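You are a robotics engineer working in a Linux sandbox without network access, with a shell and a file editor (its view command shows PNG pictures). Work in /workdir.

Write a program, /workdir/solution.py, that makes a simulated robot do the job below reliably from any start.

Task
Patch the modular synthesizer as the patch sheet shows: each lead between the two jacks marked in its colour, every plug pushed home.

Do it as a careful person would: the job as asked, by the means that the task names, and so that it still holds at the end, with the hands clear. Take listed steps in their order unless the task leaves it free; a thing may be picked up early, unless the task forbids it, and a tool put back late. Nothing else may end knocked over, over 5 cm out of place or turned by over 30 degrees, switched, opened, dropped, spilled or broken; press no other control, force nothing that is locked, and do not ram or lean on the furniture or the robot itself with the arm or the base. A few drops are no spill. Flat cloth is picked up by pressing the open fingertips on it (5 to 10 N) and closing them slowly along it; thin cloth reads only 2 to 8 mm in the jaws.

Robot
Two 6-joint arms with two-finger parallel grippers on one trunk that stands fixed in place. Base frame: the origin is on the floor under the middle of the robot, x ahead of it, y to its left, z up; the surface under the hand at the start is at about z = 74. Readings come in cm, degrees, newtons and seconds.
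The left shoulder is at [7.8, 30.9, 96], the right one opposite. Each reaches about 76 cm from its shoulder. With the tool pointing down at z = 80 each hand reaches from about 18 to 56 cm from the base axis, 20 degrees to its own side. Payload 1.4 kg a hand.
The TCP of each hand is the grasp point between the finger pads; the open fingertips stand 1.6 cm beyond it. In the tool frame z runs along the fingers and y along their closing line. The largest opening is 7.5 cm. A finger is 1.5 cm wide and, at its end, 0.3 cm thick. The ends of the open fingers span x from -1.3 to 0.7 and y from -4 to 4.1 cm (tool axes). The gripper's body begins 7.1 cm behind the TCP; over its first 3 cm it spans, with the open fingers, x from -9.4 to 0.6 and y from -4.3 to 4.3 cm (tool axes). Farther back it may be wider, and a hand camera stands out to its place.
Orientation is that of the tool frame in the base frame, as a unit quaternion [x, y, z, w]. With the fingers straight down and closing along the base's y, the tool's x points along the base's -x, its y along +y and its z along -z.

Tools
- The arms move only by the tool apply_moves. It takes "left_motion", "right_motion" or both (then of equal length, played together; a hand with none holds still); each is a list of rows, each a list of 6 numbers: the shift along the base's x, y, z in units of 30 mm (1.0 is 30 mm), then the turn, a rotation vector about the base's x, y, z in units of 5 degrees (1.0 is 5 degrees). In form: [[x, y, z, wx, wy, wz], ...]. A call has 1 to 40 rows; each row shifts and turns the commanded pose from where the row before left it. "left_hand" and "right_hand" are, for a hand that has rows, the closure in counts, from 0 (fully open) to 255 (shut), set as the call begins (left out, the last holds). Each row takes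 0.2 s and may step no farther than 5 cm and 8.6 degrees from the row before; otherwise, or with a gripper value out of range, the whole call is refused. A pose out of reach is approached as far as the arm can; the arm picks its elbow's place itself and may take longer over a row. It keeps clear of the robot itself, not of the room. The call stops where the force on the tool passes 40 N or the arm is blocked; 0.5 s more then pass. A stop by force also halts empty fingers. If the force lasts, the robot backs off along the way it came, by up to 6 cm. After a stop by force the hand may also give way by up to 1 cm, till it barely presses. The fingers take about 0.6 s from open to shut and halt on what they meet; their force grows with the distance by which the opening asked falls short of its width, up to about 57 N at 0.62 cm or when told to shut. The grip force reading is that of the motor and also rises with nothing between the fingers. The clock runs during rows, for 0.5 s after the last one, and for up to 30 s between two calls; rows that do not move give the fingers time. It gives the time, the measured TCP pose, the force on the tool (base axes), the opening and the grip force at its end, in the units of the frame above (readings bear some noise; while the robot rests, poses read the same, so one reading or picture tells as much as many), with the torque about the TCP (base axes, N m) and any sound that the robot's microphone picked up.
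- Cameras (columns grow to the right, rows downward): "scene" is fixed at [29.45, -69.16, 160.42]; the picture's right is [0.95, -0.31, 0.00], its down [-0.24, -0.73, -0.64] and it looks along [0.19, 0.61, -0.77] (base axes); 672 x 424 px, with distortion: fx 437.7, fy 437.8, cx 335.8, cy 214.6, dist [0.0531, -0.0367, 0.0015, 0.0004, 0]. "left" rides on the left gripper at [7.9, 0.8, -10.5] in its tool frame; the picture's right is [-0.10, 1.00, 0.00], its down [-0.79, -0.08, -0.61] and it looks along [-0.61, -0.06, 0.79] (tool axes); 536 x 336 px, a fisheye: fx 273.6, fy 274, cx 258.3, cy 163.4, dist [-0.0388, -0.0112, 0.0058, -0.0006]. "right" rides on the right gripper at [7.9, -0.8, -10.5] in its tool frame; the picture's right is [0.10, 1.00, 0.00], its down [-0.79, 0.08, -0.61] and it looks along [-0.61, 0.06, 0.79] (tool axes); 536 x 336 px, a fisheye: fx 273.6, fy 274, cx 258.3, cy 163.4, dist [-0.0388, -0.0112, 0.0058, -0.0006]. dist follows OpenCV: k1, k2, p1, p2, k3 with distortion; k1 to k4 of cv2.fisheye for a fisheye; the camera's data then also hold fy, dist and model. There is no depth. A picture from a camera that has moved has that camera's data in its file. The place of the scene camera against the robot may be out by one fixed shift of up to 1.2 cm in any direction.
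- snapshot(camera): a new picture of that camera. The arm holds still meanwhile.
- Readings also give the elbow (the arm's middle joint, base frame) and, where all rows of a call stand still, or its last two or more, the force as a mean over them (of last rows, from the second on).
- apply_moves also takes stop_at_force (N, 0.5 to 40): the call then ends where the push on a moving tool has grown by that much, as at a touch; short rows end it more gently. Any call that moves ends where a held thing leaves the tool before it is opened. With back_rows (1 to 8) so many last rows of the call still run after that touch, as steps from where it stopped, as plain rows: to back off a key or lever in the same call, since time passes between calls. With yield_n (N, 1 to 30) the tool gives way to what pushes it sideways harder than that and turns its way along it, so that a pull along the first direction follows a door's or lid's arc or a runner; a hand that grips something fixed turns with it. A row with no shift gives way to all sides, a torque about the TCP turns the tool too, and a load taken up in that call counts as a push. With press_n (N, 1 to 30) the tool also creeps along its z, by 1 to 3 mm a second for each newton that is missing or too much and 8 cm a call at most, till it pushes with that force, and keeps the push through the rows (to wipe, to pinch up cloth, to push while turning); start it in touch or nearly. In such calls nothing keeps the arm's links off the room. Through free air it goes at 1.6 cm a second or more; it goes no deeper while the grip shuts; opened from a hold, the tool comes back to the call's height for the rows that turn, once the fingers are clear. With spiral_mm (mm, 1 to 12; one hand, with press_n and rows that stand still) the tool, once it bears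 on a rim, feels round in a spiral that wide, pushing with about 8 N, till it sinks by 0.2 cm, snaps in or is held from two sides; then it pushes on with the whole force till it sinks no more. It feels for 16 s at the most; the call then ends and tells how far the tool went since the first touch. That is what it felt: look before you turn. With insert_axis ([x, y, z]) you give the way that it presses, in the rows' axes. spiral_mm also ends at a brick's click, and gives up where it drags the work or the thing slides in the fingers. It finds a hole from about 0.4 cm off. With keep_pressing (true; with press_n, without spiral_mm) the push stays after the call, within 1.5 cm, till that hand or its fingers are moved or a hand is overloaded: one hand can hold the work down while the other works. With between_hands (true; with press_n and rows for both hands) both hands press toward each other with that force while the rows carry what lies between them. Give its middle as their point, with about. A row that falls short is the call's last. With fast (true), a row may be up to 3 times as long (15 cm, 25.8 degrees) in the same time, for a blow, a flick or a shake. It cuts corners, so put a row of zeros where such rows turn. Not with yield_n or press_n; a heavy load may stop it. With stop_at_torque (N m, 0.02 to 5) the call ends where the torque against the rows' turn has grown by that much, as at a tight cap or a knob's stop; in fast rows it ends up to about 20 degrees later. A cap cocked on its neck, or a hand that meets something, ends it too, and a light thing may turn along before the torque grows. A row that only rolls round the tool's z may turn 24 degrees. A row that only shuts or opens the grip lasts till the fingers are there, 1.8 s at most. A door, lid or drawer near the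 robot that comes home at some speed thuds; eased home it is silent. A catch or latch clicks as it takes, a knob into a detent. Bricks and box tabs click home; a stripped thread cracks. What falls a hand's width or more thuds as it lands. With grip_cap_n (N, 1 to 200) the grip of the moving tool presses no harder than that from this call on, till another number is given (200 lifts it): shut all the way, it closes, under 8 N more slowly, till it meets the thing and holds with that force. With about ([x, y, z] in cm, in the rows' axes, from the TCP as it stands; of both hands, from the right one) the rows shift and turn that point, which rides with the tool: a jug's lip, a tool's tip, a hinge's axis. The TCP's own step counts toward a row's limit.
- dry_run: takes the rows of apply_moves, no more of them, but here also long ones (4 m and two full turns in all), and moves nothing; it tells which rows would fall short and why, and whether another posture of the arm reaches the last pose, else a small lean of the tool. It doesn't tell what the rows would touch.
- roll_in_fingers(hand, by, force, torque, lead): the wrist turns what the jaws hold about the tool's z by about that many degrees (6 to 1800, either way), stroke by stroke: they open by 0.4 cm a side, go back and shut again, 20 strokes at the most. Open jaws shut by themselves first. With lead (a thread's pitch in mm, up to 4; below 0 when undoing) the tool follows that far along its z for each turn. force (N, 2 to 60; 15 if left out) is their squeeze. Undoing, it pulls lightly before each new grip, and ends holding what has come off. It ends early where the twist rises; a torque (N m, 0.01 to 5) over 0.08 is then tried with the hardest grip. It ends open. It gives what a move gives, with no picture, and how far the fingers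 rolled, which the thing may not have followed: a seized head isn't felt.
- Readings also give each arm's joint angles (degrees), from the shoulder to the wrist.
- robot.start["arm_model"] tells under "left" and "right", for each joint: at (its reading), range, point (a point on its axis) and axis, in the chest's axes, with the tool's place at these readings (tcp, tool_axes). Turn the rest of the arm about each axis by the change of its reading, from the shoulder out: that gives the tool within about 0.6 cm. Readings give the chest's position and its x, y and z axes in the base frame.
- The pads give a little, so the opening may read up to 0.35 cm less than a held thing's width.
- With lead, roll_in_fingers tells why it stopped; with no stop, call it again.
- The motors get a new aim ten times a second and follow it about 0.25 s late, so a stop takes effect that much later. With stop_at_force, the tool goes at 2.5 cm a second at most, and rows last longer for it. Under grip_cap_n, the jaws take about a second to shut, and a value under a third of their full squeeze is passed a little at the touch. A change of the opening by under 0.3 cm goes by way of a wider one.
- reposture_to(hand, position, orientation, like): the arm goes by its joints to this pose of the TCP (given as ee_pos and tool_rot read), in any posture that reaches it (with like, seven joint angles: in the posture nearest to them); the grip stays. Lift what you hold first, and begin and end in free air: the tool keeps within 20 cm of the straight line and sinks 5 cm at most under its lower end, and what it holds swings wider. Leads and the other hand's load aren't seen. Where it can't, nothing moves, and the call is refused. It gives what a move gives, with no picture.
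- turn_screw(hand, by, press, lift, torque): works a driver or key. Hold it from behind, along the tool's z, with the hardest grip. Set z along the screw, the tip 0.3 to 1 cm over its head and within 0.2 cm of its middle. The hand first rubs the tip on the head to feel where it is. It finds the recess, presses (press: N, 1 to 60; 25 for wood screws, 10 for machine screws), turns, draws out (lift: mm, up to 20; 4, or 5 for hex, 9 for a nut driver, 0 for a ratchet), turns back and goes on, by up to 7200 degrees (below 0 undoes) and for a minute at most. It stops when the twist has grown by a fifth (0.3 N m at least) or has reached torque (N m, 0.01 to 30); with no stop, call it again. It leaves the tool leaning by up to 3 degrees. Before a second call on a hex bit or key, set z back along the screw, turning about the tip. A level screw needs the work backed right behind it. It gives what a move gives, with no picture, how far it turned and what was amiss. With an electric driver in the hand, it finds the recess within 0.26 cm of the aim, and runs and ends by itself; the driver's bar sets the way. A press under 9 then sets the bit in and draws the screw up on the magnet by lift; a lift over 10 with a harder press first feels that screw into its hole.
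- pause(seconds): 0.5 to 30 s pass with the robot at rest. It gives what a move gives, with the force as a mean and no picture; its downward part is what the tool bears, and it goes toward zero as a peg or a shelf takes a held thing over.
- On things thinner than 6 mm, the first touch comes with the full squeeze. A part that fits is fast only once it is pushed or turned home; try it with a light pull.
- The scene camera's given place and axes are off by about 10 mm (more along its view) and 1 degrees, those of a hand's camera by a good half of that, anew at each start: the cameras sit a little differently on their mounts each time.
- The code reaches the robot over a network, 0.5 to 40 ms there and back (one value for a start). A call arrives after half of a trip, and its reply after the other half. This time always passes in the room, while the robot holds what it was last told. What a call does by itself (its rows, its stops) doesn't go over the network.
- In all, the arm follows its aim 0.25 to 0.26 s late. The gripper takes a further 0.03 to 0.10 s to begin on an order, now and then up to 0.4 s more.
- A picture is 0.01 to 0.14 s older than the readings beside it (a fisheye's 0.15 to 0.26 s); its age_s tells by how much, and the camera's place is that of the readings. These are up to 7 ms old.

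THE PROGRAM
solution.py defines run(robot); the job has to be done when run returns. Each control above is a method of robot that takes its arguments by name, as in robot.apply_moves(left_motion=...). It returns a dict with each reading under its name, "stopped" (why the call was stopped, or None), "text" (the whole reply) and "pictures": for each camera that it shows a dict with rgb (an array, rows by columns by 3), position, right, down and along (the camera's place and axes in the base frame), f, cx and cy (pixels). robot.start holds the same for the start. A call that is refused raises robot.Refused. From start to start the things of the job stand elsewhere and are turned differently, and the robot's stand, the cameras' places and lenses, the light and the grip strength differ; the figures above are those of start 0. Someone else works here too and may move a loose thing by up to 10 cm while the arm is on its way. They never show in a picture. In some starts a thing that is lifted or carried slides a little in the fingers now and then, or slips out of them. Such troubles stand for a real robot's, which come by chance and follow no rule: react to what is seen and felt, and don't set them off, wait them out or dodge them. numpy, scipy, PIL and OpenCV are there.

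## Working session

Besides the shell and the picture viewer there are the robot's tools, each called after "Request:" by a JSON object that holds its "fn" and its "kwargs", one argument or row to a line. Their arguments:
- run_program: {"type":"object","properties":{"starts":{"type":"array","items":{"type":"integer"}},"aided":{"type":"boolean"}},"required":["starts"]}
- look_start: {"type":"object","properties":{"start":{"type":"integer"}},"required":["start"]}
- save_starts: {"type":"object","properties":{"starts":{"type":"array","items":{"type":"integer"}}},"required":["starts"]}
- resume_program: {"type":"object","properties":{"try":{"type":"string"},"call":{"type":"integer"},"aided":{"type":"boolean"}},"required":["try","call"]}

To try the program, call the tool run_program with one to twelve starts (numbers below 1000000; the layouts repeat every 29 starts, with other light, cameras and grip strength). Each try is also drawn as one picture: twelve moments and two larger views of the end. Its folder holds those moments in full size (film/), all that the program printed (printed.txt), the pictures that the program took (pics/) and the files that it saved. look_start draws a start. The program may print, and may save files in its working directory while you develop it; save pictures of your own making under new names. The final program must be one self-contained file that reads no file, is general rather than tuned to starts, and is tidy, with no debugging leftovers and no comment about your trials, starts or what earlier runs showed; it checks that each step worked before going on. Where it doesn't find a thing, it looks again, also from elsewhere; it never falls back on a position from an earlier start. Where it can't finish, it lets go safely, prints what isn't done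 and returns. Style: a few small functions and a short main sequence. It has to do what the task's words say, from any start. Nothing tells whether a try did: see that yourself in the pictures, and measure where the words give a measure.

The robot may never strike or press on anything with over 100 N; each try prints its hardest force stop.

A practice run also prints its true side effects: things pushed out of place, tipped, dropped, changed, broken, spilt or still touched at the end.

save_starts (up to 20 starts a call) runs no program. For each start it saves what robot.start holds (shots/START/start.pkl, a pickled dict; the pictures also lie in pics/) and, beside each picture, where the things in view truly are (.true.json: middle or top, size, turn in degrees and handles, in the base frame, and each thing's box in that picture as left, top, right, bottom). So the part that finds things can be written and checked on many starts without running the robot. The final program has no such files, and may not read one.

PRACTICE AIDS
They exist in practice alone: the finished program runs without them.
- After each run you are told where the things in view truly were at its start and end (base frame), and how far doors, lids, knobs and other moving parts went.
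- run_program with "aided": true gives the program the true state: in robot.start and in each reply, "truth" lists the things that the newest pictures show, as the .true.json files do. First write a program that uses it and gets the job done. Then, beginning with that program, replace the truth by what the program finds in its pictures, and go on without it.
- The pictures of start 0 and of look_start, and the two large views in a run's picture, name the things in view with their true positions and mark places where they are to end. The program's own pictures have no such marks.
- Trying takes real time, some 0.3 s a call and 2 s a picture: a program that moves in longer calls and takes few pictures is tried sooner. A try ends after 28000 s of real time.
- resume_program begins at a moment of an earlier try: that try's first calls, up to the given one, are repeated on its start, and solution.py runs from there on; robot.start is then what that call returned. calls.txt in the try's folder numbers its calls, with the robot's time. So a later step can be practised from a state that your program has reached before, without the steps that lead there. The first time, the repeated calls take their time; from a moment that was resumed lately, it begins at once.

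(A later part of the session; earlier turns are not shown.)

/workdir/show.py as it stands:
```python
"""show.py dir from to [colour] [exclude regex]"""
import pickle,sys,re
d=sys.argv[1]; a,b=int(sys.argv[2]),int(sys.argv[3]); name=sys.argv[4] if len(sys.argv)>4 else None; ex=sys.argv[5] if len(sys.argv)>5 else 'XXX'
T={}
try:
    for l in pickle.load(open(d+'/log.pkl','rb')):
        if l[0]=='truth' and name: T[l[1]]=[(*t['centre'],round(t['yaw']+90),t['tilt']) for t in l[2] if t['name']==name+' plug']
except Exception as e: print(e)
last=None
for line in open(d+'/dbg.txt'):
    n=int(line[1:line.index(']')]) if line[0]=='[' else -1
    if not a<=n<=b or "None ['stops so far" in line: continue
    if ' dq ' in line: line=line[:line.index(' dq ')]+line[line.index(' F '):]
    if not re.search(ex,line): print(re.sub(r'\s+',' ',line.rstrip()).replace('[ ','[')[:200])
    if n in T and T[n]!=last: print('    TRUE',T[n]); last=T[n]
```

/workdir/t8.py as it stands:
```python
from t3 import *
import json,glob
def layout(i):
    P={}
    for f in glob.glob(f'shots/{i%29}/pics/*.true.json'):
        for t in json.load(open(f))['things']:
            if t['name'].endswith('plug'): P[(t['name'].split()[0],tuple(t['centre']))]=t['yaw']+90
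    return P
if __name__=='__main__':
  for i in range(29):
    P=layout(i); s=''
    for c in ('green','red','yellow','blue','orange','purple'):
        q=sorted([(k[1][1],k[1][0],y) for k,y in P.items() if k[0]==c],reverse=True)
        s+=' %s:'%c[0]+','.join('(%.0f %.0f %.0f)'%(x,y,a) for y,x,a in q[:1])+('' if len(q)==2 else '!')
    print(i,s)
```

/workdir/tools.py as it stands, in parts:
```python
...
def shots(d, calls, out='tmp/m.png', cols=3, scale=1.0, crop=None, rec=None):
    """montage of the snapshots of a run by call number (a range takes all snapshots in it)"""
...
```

```bash
cd /workdir && python3 show.py runs/032_start210 393 426 red 'errors|spot|trim'; echo; grep -n "would meet" runs/032_start205/dbg.txt | cut -c1-500; python3 show.py runs/032_start205 414 430 green 'errors|spot|trim'
```

```text
[393] marks 29
    TRUE [(51.1, 56.1, 75.6, 0, 90), (51.1, 51.9, 75.6, 0, 90)]
[393] lookout red left 2
[393] plan [-1.02 31.25 75.6 ] -0.01 [(140, 'left', 8, 0, (0, 0)), (182, 'left', 10, 0, (0, 0))]
[394] move left 8 [42.89 51.39 85.45] err [-0.12 -0.1 -0.15] [0.06 0.1 -0.38] F [0.2 -0.2 2.5] w 3.27
[395] marks 17
[395] plug 0.97 [48.84 51.48 75.66] [-0.01 2.7 0. ] -0.44
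[395] flanks 0.00 0.00
[396] move left 5 [46.97 51.57 81.27] err [-0.11 0.07 0.11] [-0.12 0.08 0.35] F [-1.3 1.3 3.3] w 3.27
[397] marks 9
[397] plug 0.97 [48.67 51.34 76.01] [-0. 2.6 0. ] -0.51
[397] flanks 0.00 0.00
[398] move left 8 [48.51 51.41 76.88] err [-0.06 0.07 0.08] [-0.04 0.27 0.08] F [1. 0.5 4.1] w 3.27
[399] move left 2 [48.66 51.33 76.72] err [0.09 -0.01 0.22] [0.02 -0.31 -0.02] F [0. 0.6 3.4] w 1.81
[400] poise 4
    TRUE [(51.1, 56.1, 75.6, 0, 90), (51.1, 51.9, 75.6, 1, 90)]
[401] move left 27 [46.99 36.25 91.79] err [0.02 -0.01 -0.23] [-0.01 0.09 -0.11] F [-6.7 -0.6 0.6] w 1.27
    TRUE [(52.1, 57.1, 75.6, 43, 90), (47.8, 36.8, 89.1, -1, 39)]
[403] marks 25
[403] held 0.95 True 1.27 [0.21 -0.02 0.93] [48.45 1.12] tip [-4.28 0.23 0.09]
[403] try 2
[404] move left 4 [49.44 36.12 88.83] err [0.11 0.03 0.08] [-0.24 -0.55 0.22] F [-14.9 -0.1 -2. ] w 1.27
    TRUE [(52.1, 57.1, 75.6, 43, 90), (50.2, 36.8, 86.1, -1, 38)]
[405] marks 24
[405] held 0.95 True 1.27 [0.2 -0.01 0.93] [48.78 0.3 ] tip [-0.44 0.15 0.21]
    TRUE [(52.1, 57.1, 75.6, 43, 90), (50.1, 36.7, 86.2, -1, 38)]
    TRUE [(52.1, 57.1, 75.6, 43, 90), (50.0, 36.6, 86.2, -1, 37)]
[408] move left 5 [50.55 36.16 87.18] err [-0.2 0.15 0.26] [0.14 0.02 0.39] F [-22. -2.4 -1.5] w 1.27
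    TRUE [(52.1, 57.1, 75.6, 42, 90), (51.2, 36.6, 84.5, 0, 37)]
[409] marks 24
[409] held 0.95 True 1.27 [0.18 -0.01 0.94] [48.59 0.26] tip [1.47 0.02 0.01]
[410] !! apply_moves stopped in row 5 (left hand): the force on the tool passed its limit at 40 N (the readings are from after the stop); the commanded pose is now the measured one ['heard: snap', 'st
    TRUE [(52.2, 57.0, 75.6, 42, 90), (53.1, 36.8, 83.4, 1, 34)]
[411] marks 22
[411] held 0.86 False 1.28 [0.27 -0.02 0.87] [54.07 -0.63] tip [3.33 0.28 0.96]
[412] stir 2.50 [3.43 0.12 1. ]
    TRUE [(52.2, 57.0, 75.6, 42, 90), (53.1, 36.8, 83.3, 1, 36)]
[413] stir 3.20 [3.43 0.07 0.92]
[414] stir 4 [3.37 0.05 0.83]
[415] marks 22
[415] held 0.80 False 1.28 [0.27 -0.02 0.87] [54.17 -0.51] tip [3.38 0.06 0.82]
[416] !! apply_moves None ['heard: pop']
    TRUE [(52.1, 57.1, 75.6, 45, 90), (48.3, 36.3, 89.1, 1, 32)]
[416] move left 6 [47.84 35.97 91.97] err [-0.91 -0.34 0.79] [-0.91 0.76 -0.8 ] F [1.5 0.2 0.5] w 1.29
[417] try 0
    TRUE [(52.1, 57.1, 75.6, 44, 90), (48.0, 36.1, 89.3, 2, 32)]
[418] move left 4 [50.15 36.25 89.03] err [0.3 0.14 0.08] [0.04 -0.68 -0.11] F [-12.2 -1. -2. ] w 1.29
    TRUE [(52.2, 57.1, 75.6, 47, 90), (50.5, 36.7, 86.2, 2, 32)]
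[419] marks 24
[419] held 0.78 True 1.29 [0.13 -0. 0.86] [54.57 -1.59] tip [-0.64 -0.25 -0.02]
    TRUE [(52.2, 57.1, 75.6, 47, 90), (50.9, 36.9, 86.2, 2, 33)]
[421] move left 4 [50.84 36.32 88.78] err [-0.57 0.08 1.71] [0.36 0.34 0.3 ] F [-16.3 -0.8 3.1] w 1.29
    TRUE [(52.2, 57.1, 75.6, 47, 90), (51.5, 37.0, 86.2, 2, 32)]
[422] marks 23
[422] held 0.77 True 1.29 [-0.01 0.01 0.86] [54.63 -0.99] tip [0.05 0.2 0.79]
[423] stir 2.50 [0.95 -0.19 -0. ]
    TRUE [(52.2, 57.1, 75.6, 46, 90), (51.6, 36.7, 85.1, 2, 33)]
[424] marks 23
[424] held 0.79 True 1.29 [0.2 -0.01 0.85] [54.81 -1.01] tip [0.82 -0.08 0.26]
[426] HOME red 8
    TRUE [(52.2, 57.1, 75.6, 46, 90), (51.4, 36.8, 84.9, 2, 37)]

636:[420]   !! apply_moves None ["left hand out of reach, approached as far as the arm can: row 4 (row 4: the arm would meet the robot's body; short by 0.9 cm and 2.0 degrees)"]
669:[432]   !! apply_moves None ["left hand out of reach, approached as far as the arm can: row 5 (row 5: the arm would meet the robot's body; short by 1.3 cm and 3.0 degrees)"]
702:[444]   !! apply_moves None ["left hand out of reach, approached as far as the arm can: row 5 (row 5: the arm would meet the robot's body; short by 1.4 cm and 3.0 degrees)"]
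[414] HOME green 11
    TRUE [(32.9, 46.1, 75.7, 60, 82), (33.7, 16.0, 83.4, -1, 35)]
[415] move left 9 [28.99 16.34 98.69] err [0. 0.14 0.1 ] [-0.1 -0.17 -0.16] F [0.3 1.6 -3.5] w 2.39
[416] move left 11 [30.28 46.45 99.08] err [0.06 -0.1 0.08] [-0.24 0.05 0.26] F [-4.4 -3.9 -4. ] w 7.47
[417] marks 21
[417] lookout green left 1
[417] plan [-0.27 29.53 75.6 ] 59.06 [(271, 'left', 12, 0, (0, -15))]
[418] move left 12 [27.41 41.71 85.44] err [-0.19 -0.1 -0.16] [-0.29 0.41 0.05] F [-1.8 1.1 3.2] w 3.76
[419] marks 8
[419] plug 0.94 [33.02 43.89 76.34] [-0.38 4. 0.01] 56.16
[419] flanks 0.00 0.00
[420] !! apply_moves None ["left hand out of reach, approached as far as the arm can: row 4 (row 4: the arm would meet the robot's body; short by 0.9 cm and 2.0 degrees)"]
[420] TROUBLE the left arm stopped short
[422] move left 9 [27.36 43.12 94.56] err [-0.05 -0.19 -0.44] [0.2 -0.27 0.64] F [1.2 -1.7 -4. ] w 4.36
[424] move left 9 [25.93 21.73 98.91] err [-0.1 -0.09 -0.09] [0.09 -0.1 -0.29] F [-3.6 2.6 -4. ] w 7.47
[425] marks 20
[426] move left 6 [24.54 7.97 99.04] err [-0.25 0.09 0.04] [0.39 -0.12 -0.35] F [-3.2 5.2 -2.6] w 7.47
[427] marks 21
[427] final
[427] final
[427] seen yellow 2 [0.77 0.79]
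[427] seen yellow 4 [0.79 0.54]
[427] seen purple 6 [0.74 0.15]
[427] seen purple 5 [0.76 0.84]
[427] seen blue 13 [0.78 0.65]
[427] seen blue 9 [0.52 0.18]
[427] seen orange 15 [0.63 0.77]
[427] seen orange 14 [0.44 0.7 ]
[427] seen red 8 [0.73 0.28]
[427] seen red 10 [0.74 0.85]
[427] seen green 11 [0.71 0.75]
[428] move left 14 [30.23 46.45 98.9 ] err [0.01 -0.09 -0.1 ] [-0.01 0.07 -0.04] F [5.1 3.6 3.3] w 7.47
[429] marks 22
[429] lookout green left 1
[429] plan [-0.36 29.47 75.6 ] 59.04 [(321, 'left', 12, 0, (0, -15))]
[430] move left 12 [27.33 41.61 85.56] err [-0.17 -0.15 -0.04] [-0.25 0.56 0.2 ] F [-1. 2.2 3.8] w 3.77
```

```bash
cd /workdir && python3 summ.py runs/032_start{24,41,104,202,213,228,230,223,229} | cut -c1-220
```

```text
runs/032_start24
    yellow 2 [15] (6,23,h-1) L r0 p(-5, -15) a0.7 z1.1 p49 T4 d0.8 | 20N
    yellow 4 [44] (7,26,h23) L r0 p(0, 0) a0.6 z1.0 p48 T4 d1.0 | 24N
    purple 6 twist [92] (7,-42,h2) R r0 p(0, 0) a1.1 z0.9 p49 T4 d1.0 | 20N
    purple 5 [120] (1,-38,h-44) L r0 p(0, 0) a0.9 z0.9 p48 T6 d0.2 ~d1.0 | | 20N
    blue 13 twist [175] (6,-25,h2) L r0 p(0, 0) a0.7 z1.0 p48 T0 d1.1 | 24N
    blue 9 [208] (7,-27,h-39) L r0 p(0, 15) a1.1 z1.0 p49 T2 d0.3 ~d1.2 | 20N
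    red 8 [237] (6,31,h-1) L r0 p(0, 0) a0.6 z0.9 p49 T0 d-0.3 d1.2 | 20N
    red 10 [265] (5,34,h37) L r0 p(0, 0) a0.8 z0.9 p48 T0 d-0.3 d1.2 | 20N
    orange 15 [294] (7,-33,h2) R r10 p(0, 0) a1.1 z0.9 p49 T0 d-0.1 ~d1.0 | 16N 20N
    orange 14 [326] (2,-32,h-41) L r-5 p(0, 0) a0.5 z0.9 p47 T0 d1.1 | 20N
    green 11 [357] (6,40,h-1) L r0 p(0, 0) a-0.2 z0.9 p48 T0 d-0.4 d1.1 | 20N
    green 12 [383] (-1,29,h60) L r0 p(0, -15) a1.2 z0.6 p55 T0 d1.2 | 20N
runs/032_start41
    yellow 2 [15] (3,24,h2) L r0 p(0, 0) a0.7 z0.9 p49 T4 d-0.4 d0.9 | 24N
    yellow 4 [44] (4,27,h38) L r-5 p(0, 0) a0.7 z0.9 p48 T4 d0.9 | 24N
    purple 6 [74] (-3,-40,h-0) R r40 p(0, 0) a0.4 z1.0 p48 T0 d1.2 | 16N 20N
    purple 5 [104] (3,-39,h-42) R r55 p(0, 0) a0.7 z0.7 p52 T0 d0.1 ~d1.1 | 16N 20N
    blue 13 [133] (-2,-24,h1) L r-30 p(0, 0) a0.2 z0.9 p48 T2 d1.0 | 20N
    blue 9 [165] (-0,-28,h-37) L r0 p(0, 0) a0.5 z0.9 p49 T2 d1.0 | 24N
    orange 15 [197] (-2,-32,h1) L r-35 p(0, 0) a0.4 z0.9 p48 T4 d0.9 | 20N
    orange 14 [228] (-2,-34,h-40) L r-30 p(0, 0) a0.8 z0.9 p49 T4 d0.9 | 24N
    red 8 [261] (3,32,h2) L r0 p(0, 0) a0.6 z0.9 p48 T2 d-0.0 ~d1.2 | 20N
    red 10 [290] (4,34,h44) L r0 p(0, 0) a0.7 z0.9 p49 T2 d1.0 | 20N
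    green 11 [317] (4,40,h1) L r-30 p(0, 0) a0.4 z1.1 p48 T2 d0.9 | 20N
    green 12 [346] (-3,27,h71) L r-30 p(0, -30) a0.0 z0.9 p48 T2 d1.2 | 20N
runs/032_start104
    yellow 2 [16] (4,24,h3) L r0 p(0, 0) a0.8 z1.0 p49 T4 d0.8 | 24N
    yellow 4 [47] (6,25,h31) L r-10 p(-5, 0) a1.5 z1.0 p50 T8 d-0.4 d-0.1 ~d0.8 | | 16N 20N
    purple 6 [86] (-6,-39,h3) R r35 p(0, 0) a0.8 z1.0 p49 T4 s0.5 d1.1 | 16N 20N
    purple 5 [115] (-8,-36,h-53) L r-10 p(0, 0) a0.4 z1.1 p54 T0 d-0.0 ~d1.1 | 20N
    blue 13 [145] (-4,-23,h3) L r-30 p(0, 0) a0.5 z0.9 p48 T4 d-0.2 d1.0 | | 16N 20N
    blue 9 [185] (-3,-26,h-38) L r-10 p(0, 15) a1.2 z1.2 p49 T4 d0.9 | 27N
    orange 15 [217] (-5,-31,h4) R r45 p(0, 0) a0.9 z0.9 p50 T0 s0.6 d-0.2 ~~d0.9 | 16N 20N
    orange 14 [246] (-4,-35,h-48) R r50 p(0, 0) a1.0 z1.0 p49 T4 d-0.2 d0.8 | 16N 20N
    red 8 [278] (5,32,h3) L r-5 p(0, 0) a0.6 z0.9 p50 T0 d-0.2 d-0.1 ~d1.2 | 20N
    red 10 [307] (7,36,h44) L r-10 p(0, 0) a0.3 z0.9 p48 T0 d-0.4 d1.0 | 20N
    green 11 [337] (5,41,h4) L r-25 p(0, 0) a0.2 z0.9 p48 T2 d1.1 | 16N 20N
    green 12 [367] (3,27,h57) L r-25 p(0, -15) a0.7 z0.8 p51 T2 d1.0 | 20N
runs/032_start202
    yellow 2 [15] (4,24,h-5) L r0 p(0, 0) a0.8 z0.9 p49 T4 d0.1 ~d0.9 | 24N
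    yellow 4 [44] (2,26,h30) L r0 p(-5, 0) a0.9 z1.1 p51 T4 d0.1 ~d0.8 | 20N
    purple 6 twist [90] (7,-41,h-5) L r0 p(0, 0) a0.4 z1.5 p48 T2 d0.1 ~d1.0 | 24N
    purple 5 [121] (-1,-37,h-47) L r0 p(0, 0) a0.2 z0.9 p48 T2 d1.0 | 24N
    blue 13 twist [168] (7,-24,h-4) L r0 p(0, 0) a0.5 z1.0 p49 T0 d-0.4 d1.1 | 20N
    blue 9 [200] (2,-24,h-35) L r0 p(0, 30) a0.7 z1.0 p49 T0 d1.0 | 20N
    red 8 [226] (4,32,h-5) L r0 p(0, 0) a0.3 z0.9 p48 T0 d-0.2 d1.0 | 20N
    red 10 [251] (5,34,h37) L r0 p(0, 0) a0.7 z1.0 p49 T0 d1.0 | 20N
    orange 15 [282] (7,-33,h-4) L r0 p(0, 0) a0.4 z1.0 p49 T0 d1.0 | 20N
    orange 14 [314] (1,-32,h-37) L r0 p(0, 0) a0.6 z1.0 p48 T0 d0.9 | 20N
    green 11 [344] (5,40,h-5) L r0 p(0, 0) a0.3 z0.9 p49 T0 d1.1 | 20N
    green 12 [374] (1,29,h56) L r0 p(0, -15) a0.5 z0.6 p54 T0 d1.2 | 20N
runs/032_start213
    yellow 2 [15] (5,23,h-2) L r-15 p(-5, 0) a0.9 z1.0 p49 T4 d-0.1 ~d0.8 | 16N 20N
    yellow 4 [47] (6,28,h28) L r-30 p(0, 0) a0.6 z0.9 p48 T4 d0.6 | 24N
    purple 6 [79] (6,-41,h-1) R r5 p(0, 0) a0.3 z0.9 p48 T2 d-0.4 d0.9 | 20N
    purple 5 [107] (1,-38,h-40) R r15 p(0, 0) a0.4 z0.9 p48 T2 d-0.4 d1.0 | 20N
    blue 13 [136] (6,-24,h-0) R r35 p(0, 0) a0.5 z0.9 p49 T2 d0.9 | 20N
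    blue 9 [165] (4,-26,h-31) R r50 p(5, 0) a0.6 z1.1 p48 T4 d0.0 ~~~d0.1 T4 d-0.3 d0.0 ~~~d0.0 T4 d-0.3 d0.0 ~~~d0.1 T4 d-0.3 d0.1 ~d1.0 | 16N 20N
    red 8 [239] (5,32,h-2) L r-20 p(0, 0) a0.8 z0.9 p49 T0 d0.8 | 20N
    red 10 [268] (5,34,h39) L r-30 p(0, 0) a0.5 z1.0 p48 T2 d0.9 | 20N
    orange 15 [298] (6,-32,h-1) R r35 p(0, 0) a0.4 z1.0 p48 T0 d-0.1 ~d1.0 | 16N 20N
    orange 14 [328] (2,-31,h-47) R r30 p(0, 0) a0.4 z0.9 p47 T2 d-0.1 ~d0.8 | 16N 20N
    green 11 [357] (6,40,h-3) L r-40 p(0, 0) a0.2 z1.0 p48 T2 s0.6 d0.0 ~~~d-0.0 T2 d0.0 ~~~d1.0 | 16N 20N
    green 12 [402] (-3,27,h64) L r-45 p(0, -30) a0.1 z0.9 p48 T2 d-0.4 s0.6 d0.2 ~~~d1.1 | 27N
runs/032_start228
    yellow 2 [15] (3,24,h-1) L r0 p(0, 0) a0.7 z0.9 p49 T4 d0.9 | 24N
    yellow 4 [42] (4,27,h38) L r-15 p(0, 0) a0.4 z0.9 p48 T4 d0.8 | 20N
    purple 6 [73] (-6,-39,h-1) R r35 p(0, 0) a0.9 z1.0 p49 T4 d0.2 ~d1.0 | 16N 20N
    purple 5 [105] (-8,-36,h-48) R r40 p(0, 0) a0.4 z0.8 p52 T0 d1.1 | 16N 20N
    blue 13 [135] (-4,-23,h-0) L r-35 p(-5, 0) a0.6 z1.1 p48 T4 d-0.0 ~~d0.9 | 24N
    blue 9 [169] (-5,-27,h-17) L r-20 p(-5, 0) RELAY right margin [183] (-8,-27,h7) L r-20 p(-10, 0) RELAY right margin !!apply_moves None ['heard: thud'] [199] (-15,-23,h-33) L r-20 p(10, 0) RELAY right margin !!apply_m
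    orange 15 [268] (-4,-31,h-2) R r50 p(0, 0) a0.6 z0.9 p49 T0 d1.0 | 16N 20N
    orange 14 [296] (-3,-34,h-49) R r50 p(0, 0) a0.6 z0.9 p48 T0 d-0.2 ~~~d-0.2 T0 d0.8 | 16N 20N
    red 8 [338] (4,33,h-1) L r-5 p(0, 0) a0.4 z0.9 p48 T0 d1.0 | 20N
    red 10 [364] (6,35,h49) L r-20 p(0, 0) a0.3 z0.9 p48 T0 d1.0 | 16N 20N
    green 11 [394] (5,41,h-1) L r-25 p(0, 0) a0.5 z1.0 p48 T4 d0.9 | 20N
    green 12 [426] (-5,28,h7) L r-30 p(0, 0) RELAY left margin !!apply_moves None ['heard: thud'] [440] (-1,28,h40) L r-30 p(-10, 0) RELAY left margin a1.0 z1.2 p50 T4 d0.9 | 20N
runs/032_start230
    yellow 2 [23] (-3,23,h-0) L r0 p(0, 0) a0.8 z1.0 p49 T4 d0.8 | 27N
    yellow 4 [52] (2,21,h14) L r0 p(-10, -30) share0.74 a-0.7 z1.2 p48 T0 d0.1 ~d0.9 | 24N
    purple 6 [85] (1,-42,h-1) L r0 p(0, 0) a-0.2 z1.0 p48 T0 d1.1 | 20N
    purple 5 [116] (-1,-40,h-54) L r0 p(0, 0) a0.3 z0.8 p51 T0 d1.2 | 20N
    blue 13 [143] (-0,-25,h-1) L r-10 p(0, 0) a0.7 z1.0 p48 T2 d1.0 | 20N
    blue 9 [170] (2,-29,h-46) L r0 p(0, 0) a0.2 z1.0 p48 T0 d-0.1 ~d0.9 | 16N 20N
    red 8 [201] (-4,31,h-0) L r0 p(0, 0) a0.7 z1.0 p49 T0 d-0.4 d0.9 | 24N
    red 10 [229] (-2,35,h49) L r0 p(0, 0) a0.5 z1.0 p48 T0 d-0.1 d-0.1 ~d1.0 | 20N
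    orange 15 [261] (0,-34,h1) L r-15 p(0, 0) a0.5 z0.9 p49 T2 d0.8 | 20N
    orange 14 [293] (2,-36,h-48) L r-10 p(0, 0) a0.6 z0.9 p48 T0 d-0.3 d0.9 | 20N
    green 11 [319] (-4,40,h2) L r-5 p(0, 0) a0.4 z1.0 p49 T0 d-0.3 d1.1 | 20N
    green 12 [349] (-11,26,h75) L r-5 p(0, -30) a1.1 z1.0 p49 T0 d-0.4 d1.1 | 20N
runs/032_start223
    yellow 2 [15] (5,24,h-5) L r0 p(0, 0) a0.7 z0.9 p50 T4 d0.8 | 24N
    yellow 4 [44] (6,27,h29) L r0 p(0, 0) a0.8 z0.8 p49 T4 d-0.3 d1.0 | 24N
    purple 6 [72] (-3,-39,h-5) R r40 p(0, 0) a0.7 z0.9 p49 T0 d0.1 ~~d1.2 | 16N 20N
    purple 5 [103] (-6,-38,h-53) L r0 p(0, 0) a0.3 z0.9 p48 T2 d1.1 | 20N
    blue 13 [133] (-1,-23,h-4) L r-20 p(0, 0) a0.5 z0.9 p48 T4 d0.2 ~d1.1 | 20N
    blue 9 [164] (0,-27,h-42) L r0 p(5, 0) a0.5 z1.1 p48 T0 d-0.4 d1.2 | 16N 20N
    orange 15 [192] (-2,-31,h-4) L r-30 p(0, 0) a0.7 z0.9 p49 T6 d-0.4 d1.0 | | 16N 20N
    orange 14 [233] (-2,-34,h-45) L r-25 p(0, 0) a0.6 z1.0 p48 T4 d0.1 ~d1.0 | 20N
    red 8 [261] (6,33,h-5) L r0 p(0, 0) a0.6 z0.9 p49 T0 d1.1 | 20N
    red 10 [289] (8,35,h38) L r-10 p(0, 0) a0.9 z0.9 p48 T4 d0.9 | 24N
    green 11 [320] (7,41,h-4) L r-15 p(0, 0) a0.3 z0.9 p48 T2 d1.2 | 16N 20N
    green 12 [345] (2,28,h57) L r-20 p(0, -15) a0.8 z0.7 p54 T0 d1.1 | 20N
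runs/032_start229
    yellow 2 [15] (1,23,h1) L r0 p(0, 0) a0.9 z0.9 p49 T4 d0.8 | 24N
    yellow 4 [44] (2,28,h34) L r-10 p(0, 0) a0.8 z0.9 p50 T4 d0.8 | 24N
    purple 6 [73] (4,-41,h3) R r20 p(0, 0) a0.5 z1.0 p49 T2 d1.1 | 20N
    purple 5 [101] (0,-37,h-45) R r30 p(0, 0) a0.2 z0.8 p51 T0 d1.1 | 16N 20N
    blue 13 [126] (2,-25,h4) R r40 p(0, 0) a0.3 z1.0 p49 T2 d1.1 | 16N 20N
    blue 9 [155] (2,-29,h-23) L r0 p(-5, 0) RELAY right margin [170] (2,-28,h-41) L r0 p(0, 0) a0.4 z0.9 p48 T4 d0.8 | | | 12N 16N
    red 8 [218] (1,32,h1) L r0 p(0, 0) a0.8 z0.9 p49 T2 d0.9 | 20N
    red 10 [245] (3,36,h41) L r-30 p(0, 0) a1.1 z0.9 p49 T6 d0.9 | 24N
    orange 15 [276] (3,-33,h4) R r30 p(0, 0) a0.8 z0.9 p49 T0 d0.7 | 20N
    orange 14 [305] (4,-34,h-40) R r35 p(0, 0) a0.5 z1.0 p48 T4 d-0.4 d0.8 | 16N 20N
    green 11 [335] (0,41,h1) L r-30 p(0, 0) a0.7 z0.9 p48 T4 d1.0 | 20N
    green 12 [364] (-10,24,h37) L r-30 p(0, 0) RELAY left margin a0.5 z0.9 p50 T2 d1.1 | 20N
```

```bash
cd /workdir && python3 show.py runs/032_start228 166 235 blue 'errors|spot|trim|marks' | cut -c1-190
```

```text
[166] move left 9 [47.44 4.4 97.83] err [-0.1 0.22 -0.3 ] [0.31 0.43 0.05] F [5.4 -1.8 0.5] w 2.36
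    TRUE [(53.1, 2.4, 83.4, 33, 36), (51.3, -19.1, 75.6, -39, 90)]
[167] move left 16 [24.77 52.03 100.21] err [-0.23 0.03 0.21] [0.52 0.28 0.13] F [5. 4.5 3.4] w 2.36
[168] move right 14 [47.06 -23.29 98.92] err [-0.05 0.23 -0.08] [-0.03 0.08 0.26] F [-8.7 -1.8 -4.8] w 7.50
[169] lookout blue right 1
[169] plan [-3.19 -26.53 75.6 ] -40.25 []
[169] plan [-4.51 -22.53 75.6 ] -40.25 []
[169] plan [-7.51 -22.53 75.6 ] -40.25 []
[169] plan [-5.04 -26.68 75.6 ] -16.65 [(364, 'left', 9, -20, (-5, 0))]
[169] relay right margin 0.30 along 0 yaw 0 roll 0 pitch 20 twist 0 [47.37 -18.13 75.6 ] -16.65
[170] move right 13 [47.43 -16.2 85.58] err [-0.04 0.09 -0.02] [0.07 -0.02 0.07] F [0.4 0.8 2.1] w 2.43
[171] plug 0.97 [49.19 -17.56 75.44] [0. 1.09 -0. ] -39.99
[171] flanks 0.00 0.00
[172] move right 4 [48.74 -17.05 81.05] err [-0. 0.13 0.11] [0.21 0.01 0.05] F [1.5 1.3 2.9] w 2.43
[173] plug 0.97 [49.02 -17.75 75.72] [-0. 2.11 0. ] -40.23
[173] flanks 0.00 0.00
[174] move right 6 [49.52 -18.06 76.78] err [0.05 0.08 0.12] [0.22 -0.29 0.25] F [1. 1. 2.5] w 2.43
[175] move right 2 [49.53 -18.05 76.78] err [0.05 0.08 0.42] [0.24 -0.31 0.16] F [-8.9 -0.4 3.6] w 1.81
    TRUE [(53.1, 2.4, 83.4, 33, 36), (51.3, -19.1, 75.6, -40, 90)]
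[177] move right 18 [47.89 -18.23 76.8 ] err [-0.06 0.06 0.26] [-0.1 -0.24 0.16] F [0.1 0.8 4.6] w 1.30
    TRUE [(53.1, 2.4, 83.4, 33, 36), (50.1, -18.5, 75.6, -16, 90)]
    TRUE [(53.1, 2.4, 83.4, 33, 36), (50.1, -19.0, 75.6, -32, 89)]
[179] laid 0.87 [0.29 0.41 -0.05 0.02 0.33 -16.38]
[180] move right 12 [44.41 -18.13 95.15] err [-0.05 0.02 0.15] [0.05 -0.43 -0.27] F [-0.8 -1.3 -4.1] w 1.81
    TRUE [(53.1, 2.4, 83.4, 33, 36), (49.1, -18.9, 75.6, -40, 90)]
[182] move right 5 [47.05 -23.66 98.96] err [-0.06 -0.15 -0.04] [0.17 0.03 -0.29] F [-10.4 -0.4 -5. ] w 7.52
[183] lookout blue right 1
[183] plan [-5.39 -25.99 75.6 ] -40.10 []
[183] plan [-4.51 -22.53 75.6 ] -40.10 []
[183] plan [-7.51 -22.53 75.6 ] -40.10 []
[183] plan [-12.04 -26.68 75.6 ] -40.10 []
[183] plan [-11.51 -22.53 75.6 ] -40.10 []
[183] plan [-4.51 -22.53 75.6 ] -16.58 []
[183] plan [-7.51 -22.53 75.6 ] -16.58 []
[183] plan [-15.04 -26.68 75.6 ] -40.10 []
[183] plan [-14.51 -22.53 75.6 ] -40.10 []
[183] plan [-8.04 -26.68 75.6 ] 6.94 [(380, 'left', 9, -20, (-10, 0))]
[183] relay right margin 0.30 along 0 yaw 0 roll 0 pitch 20 twist 0 [44.39 -18.49 75.6 ] 6.94
[184] move right 12 [45.24 -16.12 85.6 ] err [0.04 -0.09 -0. ] [0.08 -0.01 0.02] F [0.7 -0.7 2.4] w 2.40
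[185] plug 0.97 [47.08 -17.28 75.54] [-0. 1.29 0. ] -40.37
[185] flanks 0.00 0.00
[186] move right 4 [46.59 -16.91 81.12] err [-0.04 -0.01 0.07] [0.4 -0.12 -0.04] F [0.5 0.8 2.2] w 2.40
[187] plug 0.97 [46.89 -17.44 75.82] [-0.01 2.49 0. ] -40.66
[187] flanks 0.00 0.00
[188] move right 7 [47.35 -17.88 76.82] err [-0. -0.05 0.06] [0.15 -0.05 0.3 ] F [0.2 1.8 3.1] w 2.40
[189] move right 2 [47.38 -17.74 76.87] err [0.04 0.09 0.41] [0.11 -0.2 0.38] F [-5.5 -1.8 4.4] w 1.81
[191] move right 25 [44.94 -18.43 76.81] err [-0.04 -0.02 0.27] [0.02 0.19 -0.03] F [-0.2 1.6 6.3] w 1.31
    TRUE [(53.1, 2.4, 83.4, 32, 36), (47.1, -18.0, 75.6, 7, 90)]
    TRUE [(53.1, 2.4, 83.4, 32, 36), (47.4, -18.4, 75.6, -9, 90)]
[193] laid 0.82 [0.48 0.31 -0.05 0.01 0.03 -17.14]
[194] !! apply_moves None ['heard: thud']
    TRUE [(53.1, 2.4, 83.4, 32, 36), (45.1, -20.1, 75.9, -62, 96)]
[194] move right 12 [41.77 -18.58 95.13] err [0.12 -0.19 0.13] [0.06 -0.39 -0.41] F [-0.9 -2.9 -4.4] w 1.80
[196] move right 4 [47.07 -23.73 98.92] err [-0.05 -0.22 -0.08] [-0.01 -0.15 -0.28] F [-10.5 -1.1 -5.3] w 7.50
    TRUE [(53.1, 2.4, 83.4, 32, 36), (45.1, -20.2, 75.9, -61, 96)]
[197] lookout blue right 0
[198] move right 4 [39.78 -16.37 98.92] err [-0.12 -0.04 -0.08] [-0. -0.01 -0.02] F [8.1 1.8 2.2] w 7.50
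[199] lookout blue right 1
[199] plan [-7.99 -25.96 75.6 ] -73.42 []
[199] plan [-7.51 -22.53 75.6 ] -73.42 []
[199] plan [-11.51 -22.53 75.6 ] -73.42 []
[199] plan [-14.51 -22.53 75.6 ] -73.42 []
[199] plan [-12.04 -26.68 75.6 ] -73.42 []
[199] plan [-15.04 -26.68 75.6 ] -73.42 []
[199] plan [-7.51 -22.53 75.6 ] -33.24 []
[199] plan [-11.51 -22.53 75.6 ] -33.24 []
[199] plan [-4.51 -22.53 75.6 ] -73.42 []
[199] plan [-8.04 -26.68 75.6 ] -73.42 []
[199] plan [-14.51 -22.53 75.6 ] -33.24 [(369, 'left', 9, -20, (10, 0))]
[199] relay right margin 0.30 along 0 yaw 0 roll 0 pitch 0 twist 0 [37.46 -15.15 75.6 ] -33.24
[200] move right 18 [44.46 -18.02 85.35] err [0.04 -0.01 -0.25] [-0.02 0.13 0.05] F [0.9 1.7 2.6] w 2.45
[201] plug 0.97 [44.37 -17.73 75.69] [-0.01 0.81 0. ] -75.62
[201] flanks 0.00 0.00
[202] move right 4 [44.45 -18.01 81.12] err [0.03 -0.03 -0.07] [0.06 -0.26 -0.14] F [0.2 0.6 2.2] w 2.45
[203] plug 0.97 [44.33 -17.7 75.8 ] [-0.02 0.87 0. ] -75.85
[203] flanks 0.00 0.00
[204] move right 7 [44.67 -18.8 76.67] err [0.07 -0.04 0.06] [0.13 -0.15 0.09] F [1. 2.5 2.5] w 2.45
[205] move right 2 [44.69 -18.64 76.61] err [0.09 0.12 0.31] [-0.03 -0.37 0.29] F [1.6 -0.6 6. ] w 1.84
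[207] move right 24 [38.43 -15.89 76.64] err [0.05 -0.14 0.24] [-0.29 -0.05 -0.22] F [1. -1. 6.2] w 1.30
    TRUE [(53.1, 2.4, 83.4, 32, 36), (39.9, -16.8, 75.9, -18, 96)]
    TRUE [(53.1, 2.4, 83.4, 32, 36), (40.0, -17.5, 75.6, -47, 90)]
[209] laid 0.96 [0.71 -0.03 -0.06 -0.05 0.63 -15.61]
[210] !! apply_moves None ['heard: thud']
    TRUE [(53.1, 2.4, 83.4, 32, 36), (37.9, -19.1, 75.6, -86, 91)]
[210] move right 12 [34.74 -16.14 95.22] err [-0.1 -0.13 0.22] [-0.17 -0.17 -0.1 ] F [-1.3 -1.4 -3.5] w 1.79
[212] move right 8 [47.04 -23.63 98.97] err [-0.08 -0.12 -0.03] [-0.25 0.05 -0.01] F [-10.4 -0.8 -4.5] w 7.48
    TRUE [(53.1, 2.4, 83.4, 32, 36), (37.9, -19.1, 75.7, -86, 91)]
[213] lookout blue right 0
[214] move right 4 [39.87 -16.34 99.15] err [-0.03 -0. 0.15] [0.03 -0.15 0.05] F [6.5 2. 3.2] w 7.48
[215] lookout blue right 0
[216] move right 11 [25. -52.18 100.14] err [-0. -0.18 0.14] [0. -0.13 -0.32] F [4.6 -3.9 3.2] w 7.48
[217] move left 17 [31.1 6.64 99. ] err [0.05 -0.13 -0. ] [0.23 0.01 -0.29] F [-6.3 5.8 -4. ] w 7.45
[218] lookout blue left 1
[218] plan [-14.38 -24.03 75.6 ] -87.66 []
[218] plan [-11.51 -22.53 75.6 ] -87.66 []
[218] plan [-12.04 -26.68 75.6 ] -87.66 []
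[218] plan [-14.51 -22.53 75.6 ] -87.66 []
[218] plan [-14.51 -22.53 75.6 ] -40.36 []
[218] plan [-11.51 -22.53 75.6 ] -40.36 []
[218] plan [-15.04 -26.68 75.6 ] -87.66 []
[218] plan [-14.51 -22.53 75.6 ] 6.94 [(345, 'left', 9, -20, (0, 0))]
[218] relay right margin 0.30 along 0 yaw 0 roll 0 pitch 0 twist 0 [37.46 -15.15 75.6 ] 6.94
[219] move left 13 [25. 52.06 100.29] err [-0. 0.06 0.29] [0.29 0.17 0.38] F [5.3 3.6 3.8] w 7.45
[220] move right 16 [37.66 -16.87 85.39] err [-0.12 -0. -0.21] [-0.14 0.35 -0.14] F [1.5 -1.4 2.6] w 2.43
[221] plug 0.97 [37.68 -16.38 75.37] [-0. 1.8 0. ] -87.67
[221] flanks 0.00 0.00
[222] move right 4 [37.72 -16.74 80.78] err [0.03 -0.11 -0.09] [-0.09 0.16 -0.33] F [0.9 -1.9 2.9] w 2.43
[223] plug 0.97 [37.57 -16.35 75.54] [0. 2.08 -0. ] -87.54
[223] flanks 0.00 0.00
[224] move right 7 [37.51 -17.5 76.61] err [-0.1 -0.05 0.27] [-0.11 0.25 0.24] F [-0.2 1.5 6.6] w 2.42
    TRUE [(53.1, 2.4, 83.4, 32, 36), (37.9, -19.1, 75.6, -86, 91)]
[225] move right 3 [37.58 -17.45 76.62] err [-0.03 0. 0.58] [0.04 0.08 0.24] F [-1.4 0.3 8. ] w 1.82
[228] move right 39 [38.58 -15.06 76.67] err [0.03 -0.04 0.27] [-0.2 0.11 0.06] F [1.4 -0.6 4.9] w 1.28
    TRUE [(53.1, 2.4, 83.4, 32, 36), (40.5, -15.0, 75.6, 8, 91)]
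    TRUE [(53.1, 2.4, 83.4, 32, 36), (40.8, -15.6, 75.6, -7, 90)]
[230] laid 0.92 [0.62 -0.19 -0.09 0.05 0.28 -15.35]
[231] move right 12 [35.21 -15.49 95.18] err [-0.02 -0.03 0.18] [0.03 -0.13 -0.2 ] F [0.3 -1. -3.8] w 1.83
    TRUE [(53.1, 2.4, 83.4, 32, 36), (37.3, -15.8, 93.1, -34, 66)]
[233] move right 6 [47.03 -23.71 98.9 ] err [-0.09 -0.2 -0.1 ] [-0.3 -0.09 -0.13] F [-10.1 -0.1 -3.6] w 7.51
    TRUE [(53.1, 2.4, 83.4, 32, 36), (32.6, -19.5, 75.7, 265, 91)]
[234] lookout blue right 0
[235] move right 4 [39.86 -16.26 99.13] err [-0.04 0.07 0.13] [0.03 -0.09 0.39] F [7.7 2.8 2.5] w 7.51
```

```bash
cd /workdir && python3 -c "
from tools import *
shots('runs/032_start228', range(166,232), cols=3, scale=.85)
"
```

```text
(no output)
```

```bash
cd /workdir && cat t43.py | head -30; cat t51.py; python3 show.py runs/032_start228 235 268 blue 'errors|spot|trim|marks|move' | cut -c1-190
```

```text
from t8 import *
import pickle
PAN=pickle.load(open('tmp/panels.pkl','rb'))
def bench_of(i):
    yaw,x,y=PAN[i]; b=Bench.__new__(Bench); b.level=shift(x,y,0)@turn(0,0,yaw); b.panel=b.level@board_at((0,0,80),35,0)
    b.left,b.right=b.arms=arm(i,'left'),arm(i,'right'); b.busy=b.left; b.places,b.tried,b.plugged,b.home={},[],{},[]; return b
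if __name__=='__main__':
  for i in range(29):
    b=bench_of(i); panel=b.panel
    if panel[0,3]<44.5: continue
    s='%2d x%.0f y%3.0f yaw%3.0f'%(i,panel[0,3],panel[1,3],PAN[i][0])
    for j in (2,4,8,9,10,11,12,13,14,15):
        s+=' |%d:'%j
        for lean in (0,5,10):
            best=None
            for a in b.arms:
                steps=((1,grasp_pose(46),lean),(-5,grasp_pose(46),lean+5),(3,PUSH_GRASP,0))
                r=next((r for r in range(0,-61*a.outward,-5*a.outward) if a.reaches(*(seated(socket(panel,j,r),d,l)@g for d,g,l in steps))),None)
                if r is not None and (best is None or abs(r)<abs(best[1])): best=(a.side[0],r)
            s+=' %s%d'%(best[0],abs(best[1])) if best else ' --'
    print(s,flush=True)
"""re-plan the recorded picks with the present planner"""
from t31 import *
import core,glob,time
from multiprocessing import Pool
SH=dict(red=[8,10],blue=[9,13],green=[11,12],orange=[14,15],yellow=[2,4],purple=[5,6])
def one(d):
    said=[]; core.dbg=lambda *a,**k:said.append(a)
    for _,b,_,_ in paths(d): pass
    log,rec=load_run(d); out=d[5:]+' x%.0f y%.0f:'%tuple(b.panel[:2,3]); colour=None; RO={}; fresh=False
    for l in open(d+'/dbg.txt'):
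        w=l.split(); n=int(w[0][1:-1]) if l[0]=='[' else 0
        if n>560: break
        if w[1]=='places': b.places={c:[b.level@shift(*p,75.6) for p in P] for c,P in eval(l[l.index('{'):]).items()}
        if w[1]=='lookout' and w[2]!='all': colour=w[2]; fresh=True; view=view_of(rec,[x for x in log if x[0]=='lookout' and x[1]==n][-1][2]['v'])
        if w[1]=='HOME': b.plugged[int(w[3])]=w[2]
        if w[1]=='plan' and fresh:
            fresh=False; v=[float(x) for x in re.findall(r'-?\d+\.?\d*',l[l.index('plan'):])]; plug=b.level@shift(*v[:3]); plug=shift(*plug[:3,3])@turn(0,0,v[3])
            for a in b.arms:
                for j in SH[colour]:
                    if (a,j) not in RO: RO[a,j]=roll_at(b,a,j)
            routes=[(a,j,RO[a,j]) for a in b.arms for j in SH[colour] if RO[a,j] is not None and j not in b.plugged]
            t=time.time(); c=plan(b,plug,routes); s=' %s(%.0f,%.0f,h%.0f)'%(colour[0],v[0],v[1],v[3])
            if c:
                way=core._WAY[id(c[1])]
                if way[1]: out+=s+'%s%s;'%(c[0][0].side[0].upper(),way)
            else:
                spot=next((s for s in free_spots(b,view,colour,plug) if plan(b,s,routes,1.5,[0])),None)
                if spot is None: out+=s+'NOSPOT;'; continue
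                try: awkward_grasp(b,plug,spot,b.arms); a=said[-1]; out+=s+'RELAY %s m%s a%s y%s r%s p%s t%s'%(a[1][0],a[3],a[5],a[7],a[9],a[11],a[13])+' to(%.0f,%.0f,h%.0f) %.0fs;'%(*apply(inv(b.level),spot[:3,3])[:2],a[15],time.time()-t)
                except Trouble: out+=s+'NOGRASP;'
    return out
if __name__=='__main__':
    for o in Pool(2).imap(one,sorted(sum((glob.glob(p) for p in sys.argv[1:]),[]))): print(o,flush=True)
    TRUE [(53.1, 2.4, 83.4, 32, 36), (32.6, -19.5, 75.7, 265, 91)]
[236] lookout blue right 0
[239] lookout blue left 1
[239] plan [-19.37 -23.82 75.6 ] -95.70 [(403, 'left', 9, -20, (0, 30))]
[241] plug 0.97 [32.88 -17.15 75.59] [0.02 1.3 -0. ] -93.52
[241] flanks 0.00 0.00
[243] plug 0.93 [32.81 -17.07 75.71] [-0.01 0.39 0. ] -94.86
[243] flanks 0.00 0.00
    TRUE [(53.1, 2.4, 83.4, 32, 36), (33.1, -20.1, 75.6, -81, 91)]
[246] poise 0
    TRUE [(53.1, 2.4, 83.4, 32, 36), (33.9, -20.3, 75.6, -61, 91)]
    TRUE [(53.1, 2.4, 83.4, 32, 36), (47.0, 22.1, 89.3, -30, 36)]
[249] held 0.84 True 1.27 [-0.28 0.01 0.97] [48.4 0.16] tip [-4.01 -0.16 0.51]
[249] try 0
    TRUE [(53.1, 2.4, 83.4, 32, 36), (48.7, 22.2, 86.1, -31, 36)]
[251] held 0.94 True 1.27 [-0.19 -0.01 0.94] [48.52 1.21] tip [-0.53 -0.02 0.03]
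    TRUE [(53.1, 2.4, 83.4, 32, 36), (49.2, 22.2, 86.1, -31, 35)]
[253] held 0.88 True 1.27 [-0.26 0.01 0.96] [48.27 0.36] tip [-0.05 -0.35 0.37]
[254] stir 2.50 [0.91 0.21 -0.07]
    TRUE [(53.1, 2.4, 83.4, 32, 36), (49.4, 22.4, 84.9, -30, 36)]
[255] held 0.94 True 1.27 [-0.19 -0.02 0.94] [47.81 0.82] tip [0.92 0.11 -0.01]
    TRUE [(53.1, 2.5, 83.4, 32, 36), (49.3, 22.4, 84.9, -3, 37)]
[258] regrip [0.12 0.1 0.07 -0.03 0.01 0.34]
[260] push 12 False [1.12 -0.02 0.25 -0.32 -0.71 0.28] [-12.8 -0.4 6.5] 1.29
    TRUE [(53.1, 2.5, 83.4, 32, 36), (49.7, 22.5, 84.3, 2, 37)]
[261] push 16 False [1.92 -0.01 0.36 -0.37 -0.58 0.45] [-11.3 0.6 10. ] 1.29
    TRUE [(53.1, 2.5, 83.4, 32, 36), (50.2, 22.5, 83.7, 2, 37)]
    TRUE [(53.1, 2.5, 83.4, 32, 36), (50.5, 22.5, 83.3, 2, 36)]
[262] push 20 True [2.48 0.03 0.32 -0.33 -0.43 0.57] [-12.2 -1.5 15.7] 1.29
[264] HOME blue 9
    TRUE [(53.1, 2.5, 83.4, 32, 36), (50.5, 22.6, 83.4, 2, 36)]
[268] lookout orange right 2
[268] plan [-4.41 -30.92 75.6 ] -1.78 [(237, 'right', 14, 50, (0, 0)), (198, 'right', 15, 50, (0, 0))]
```

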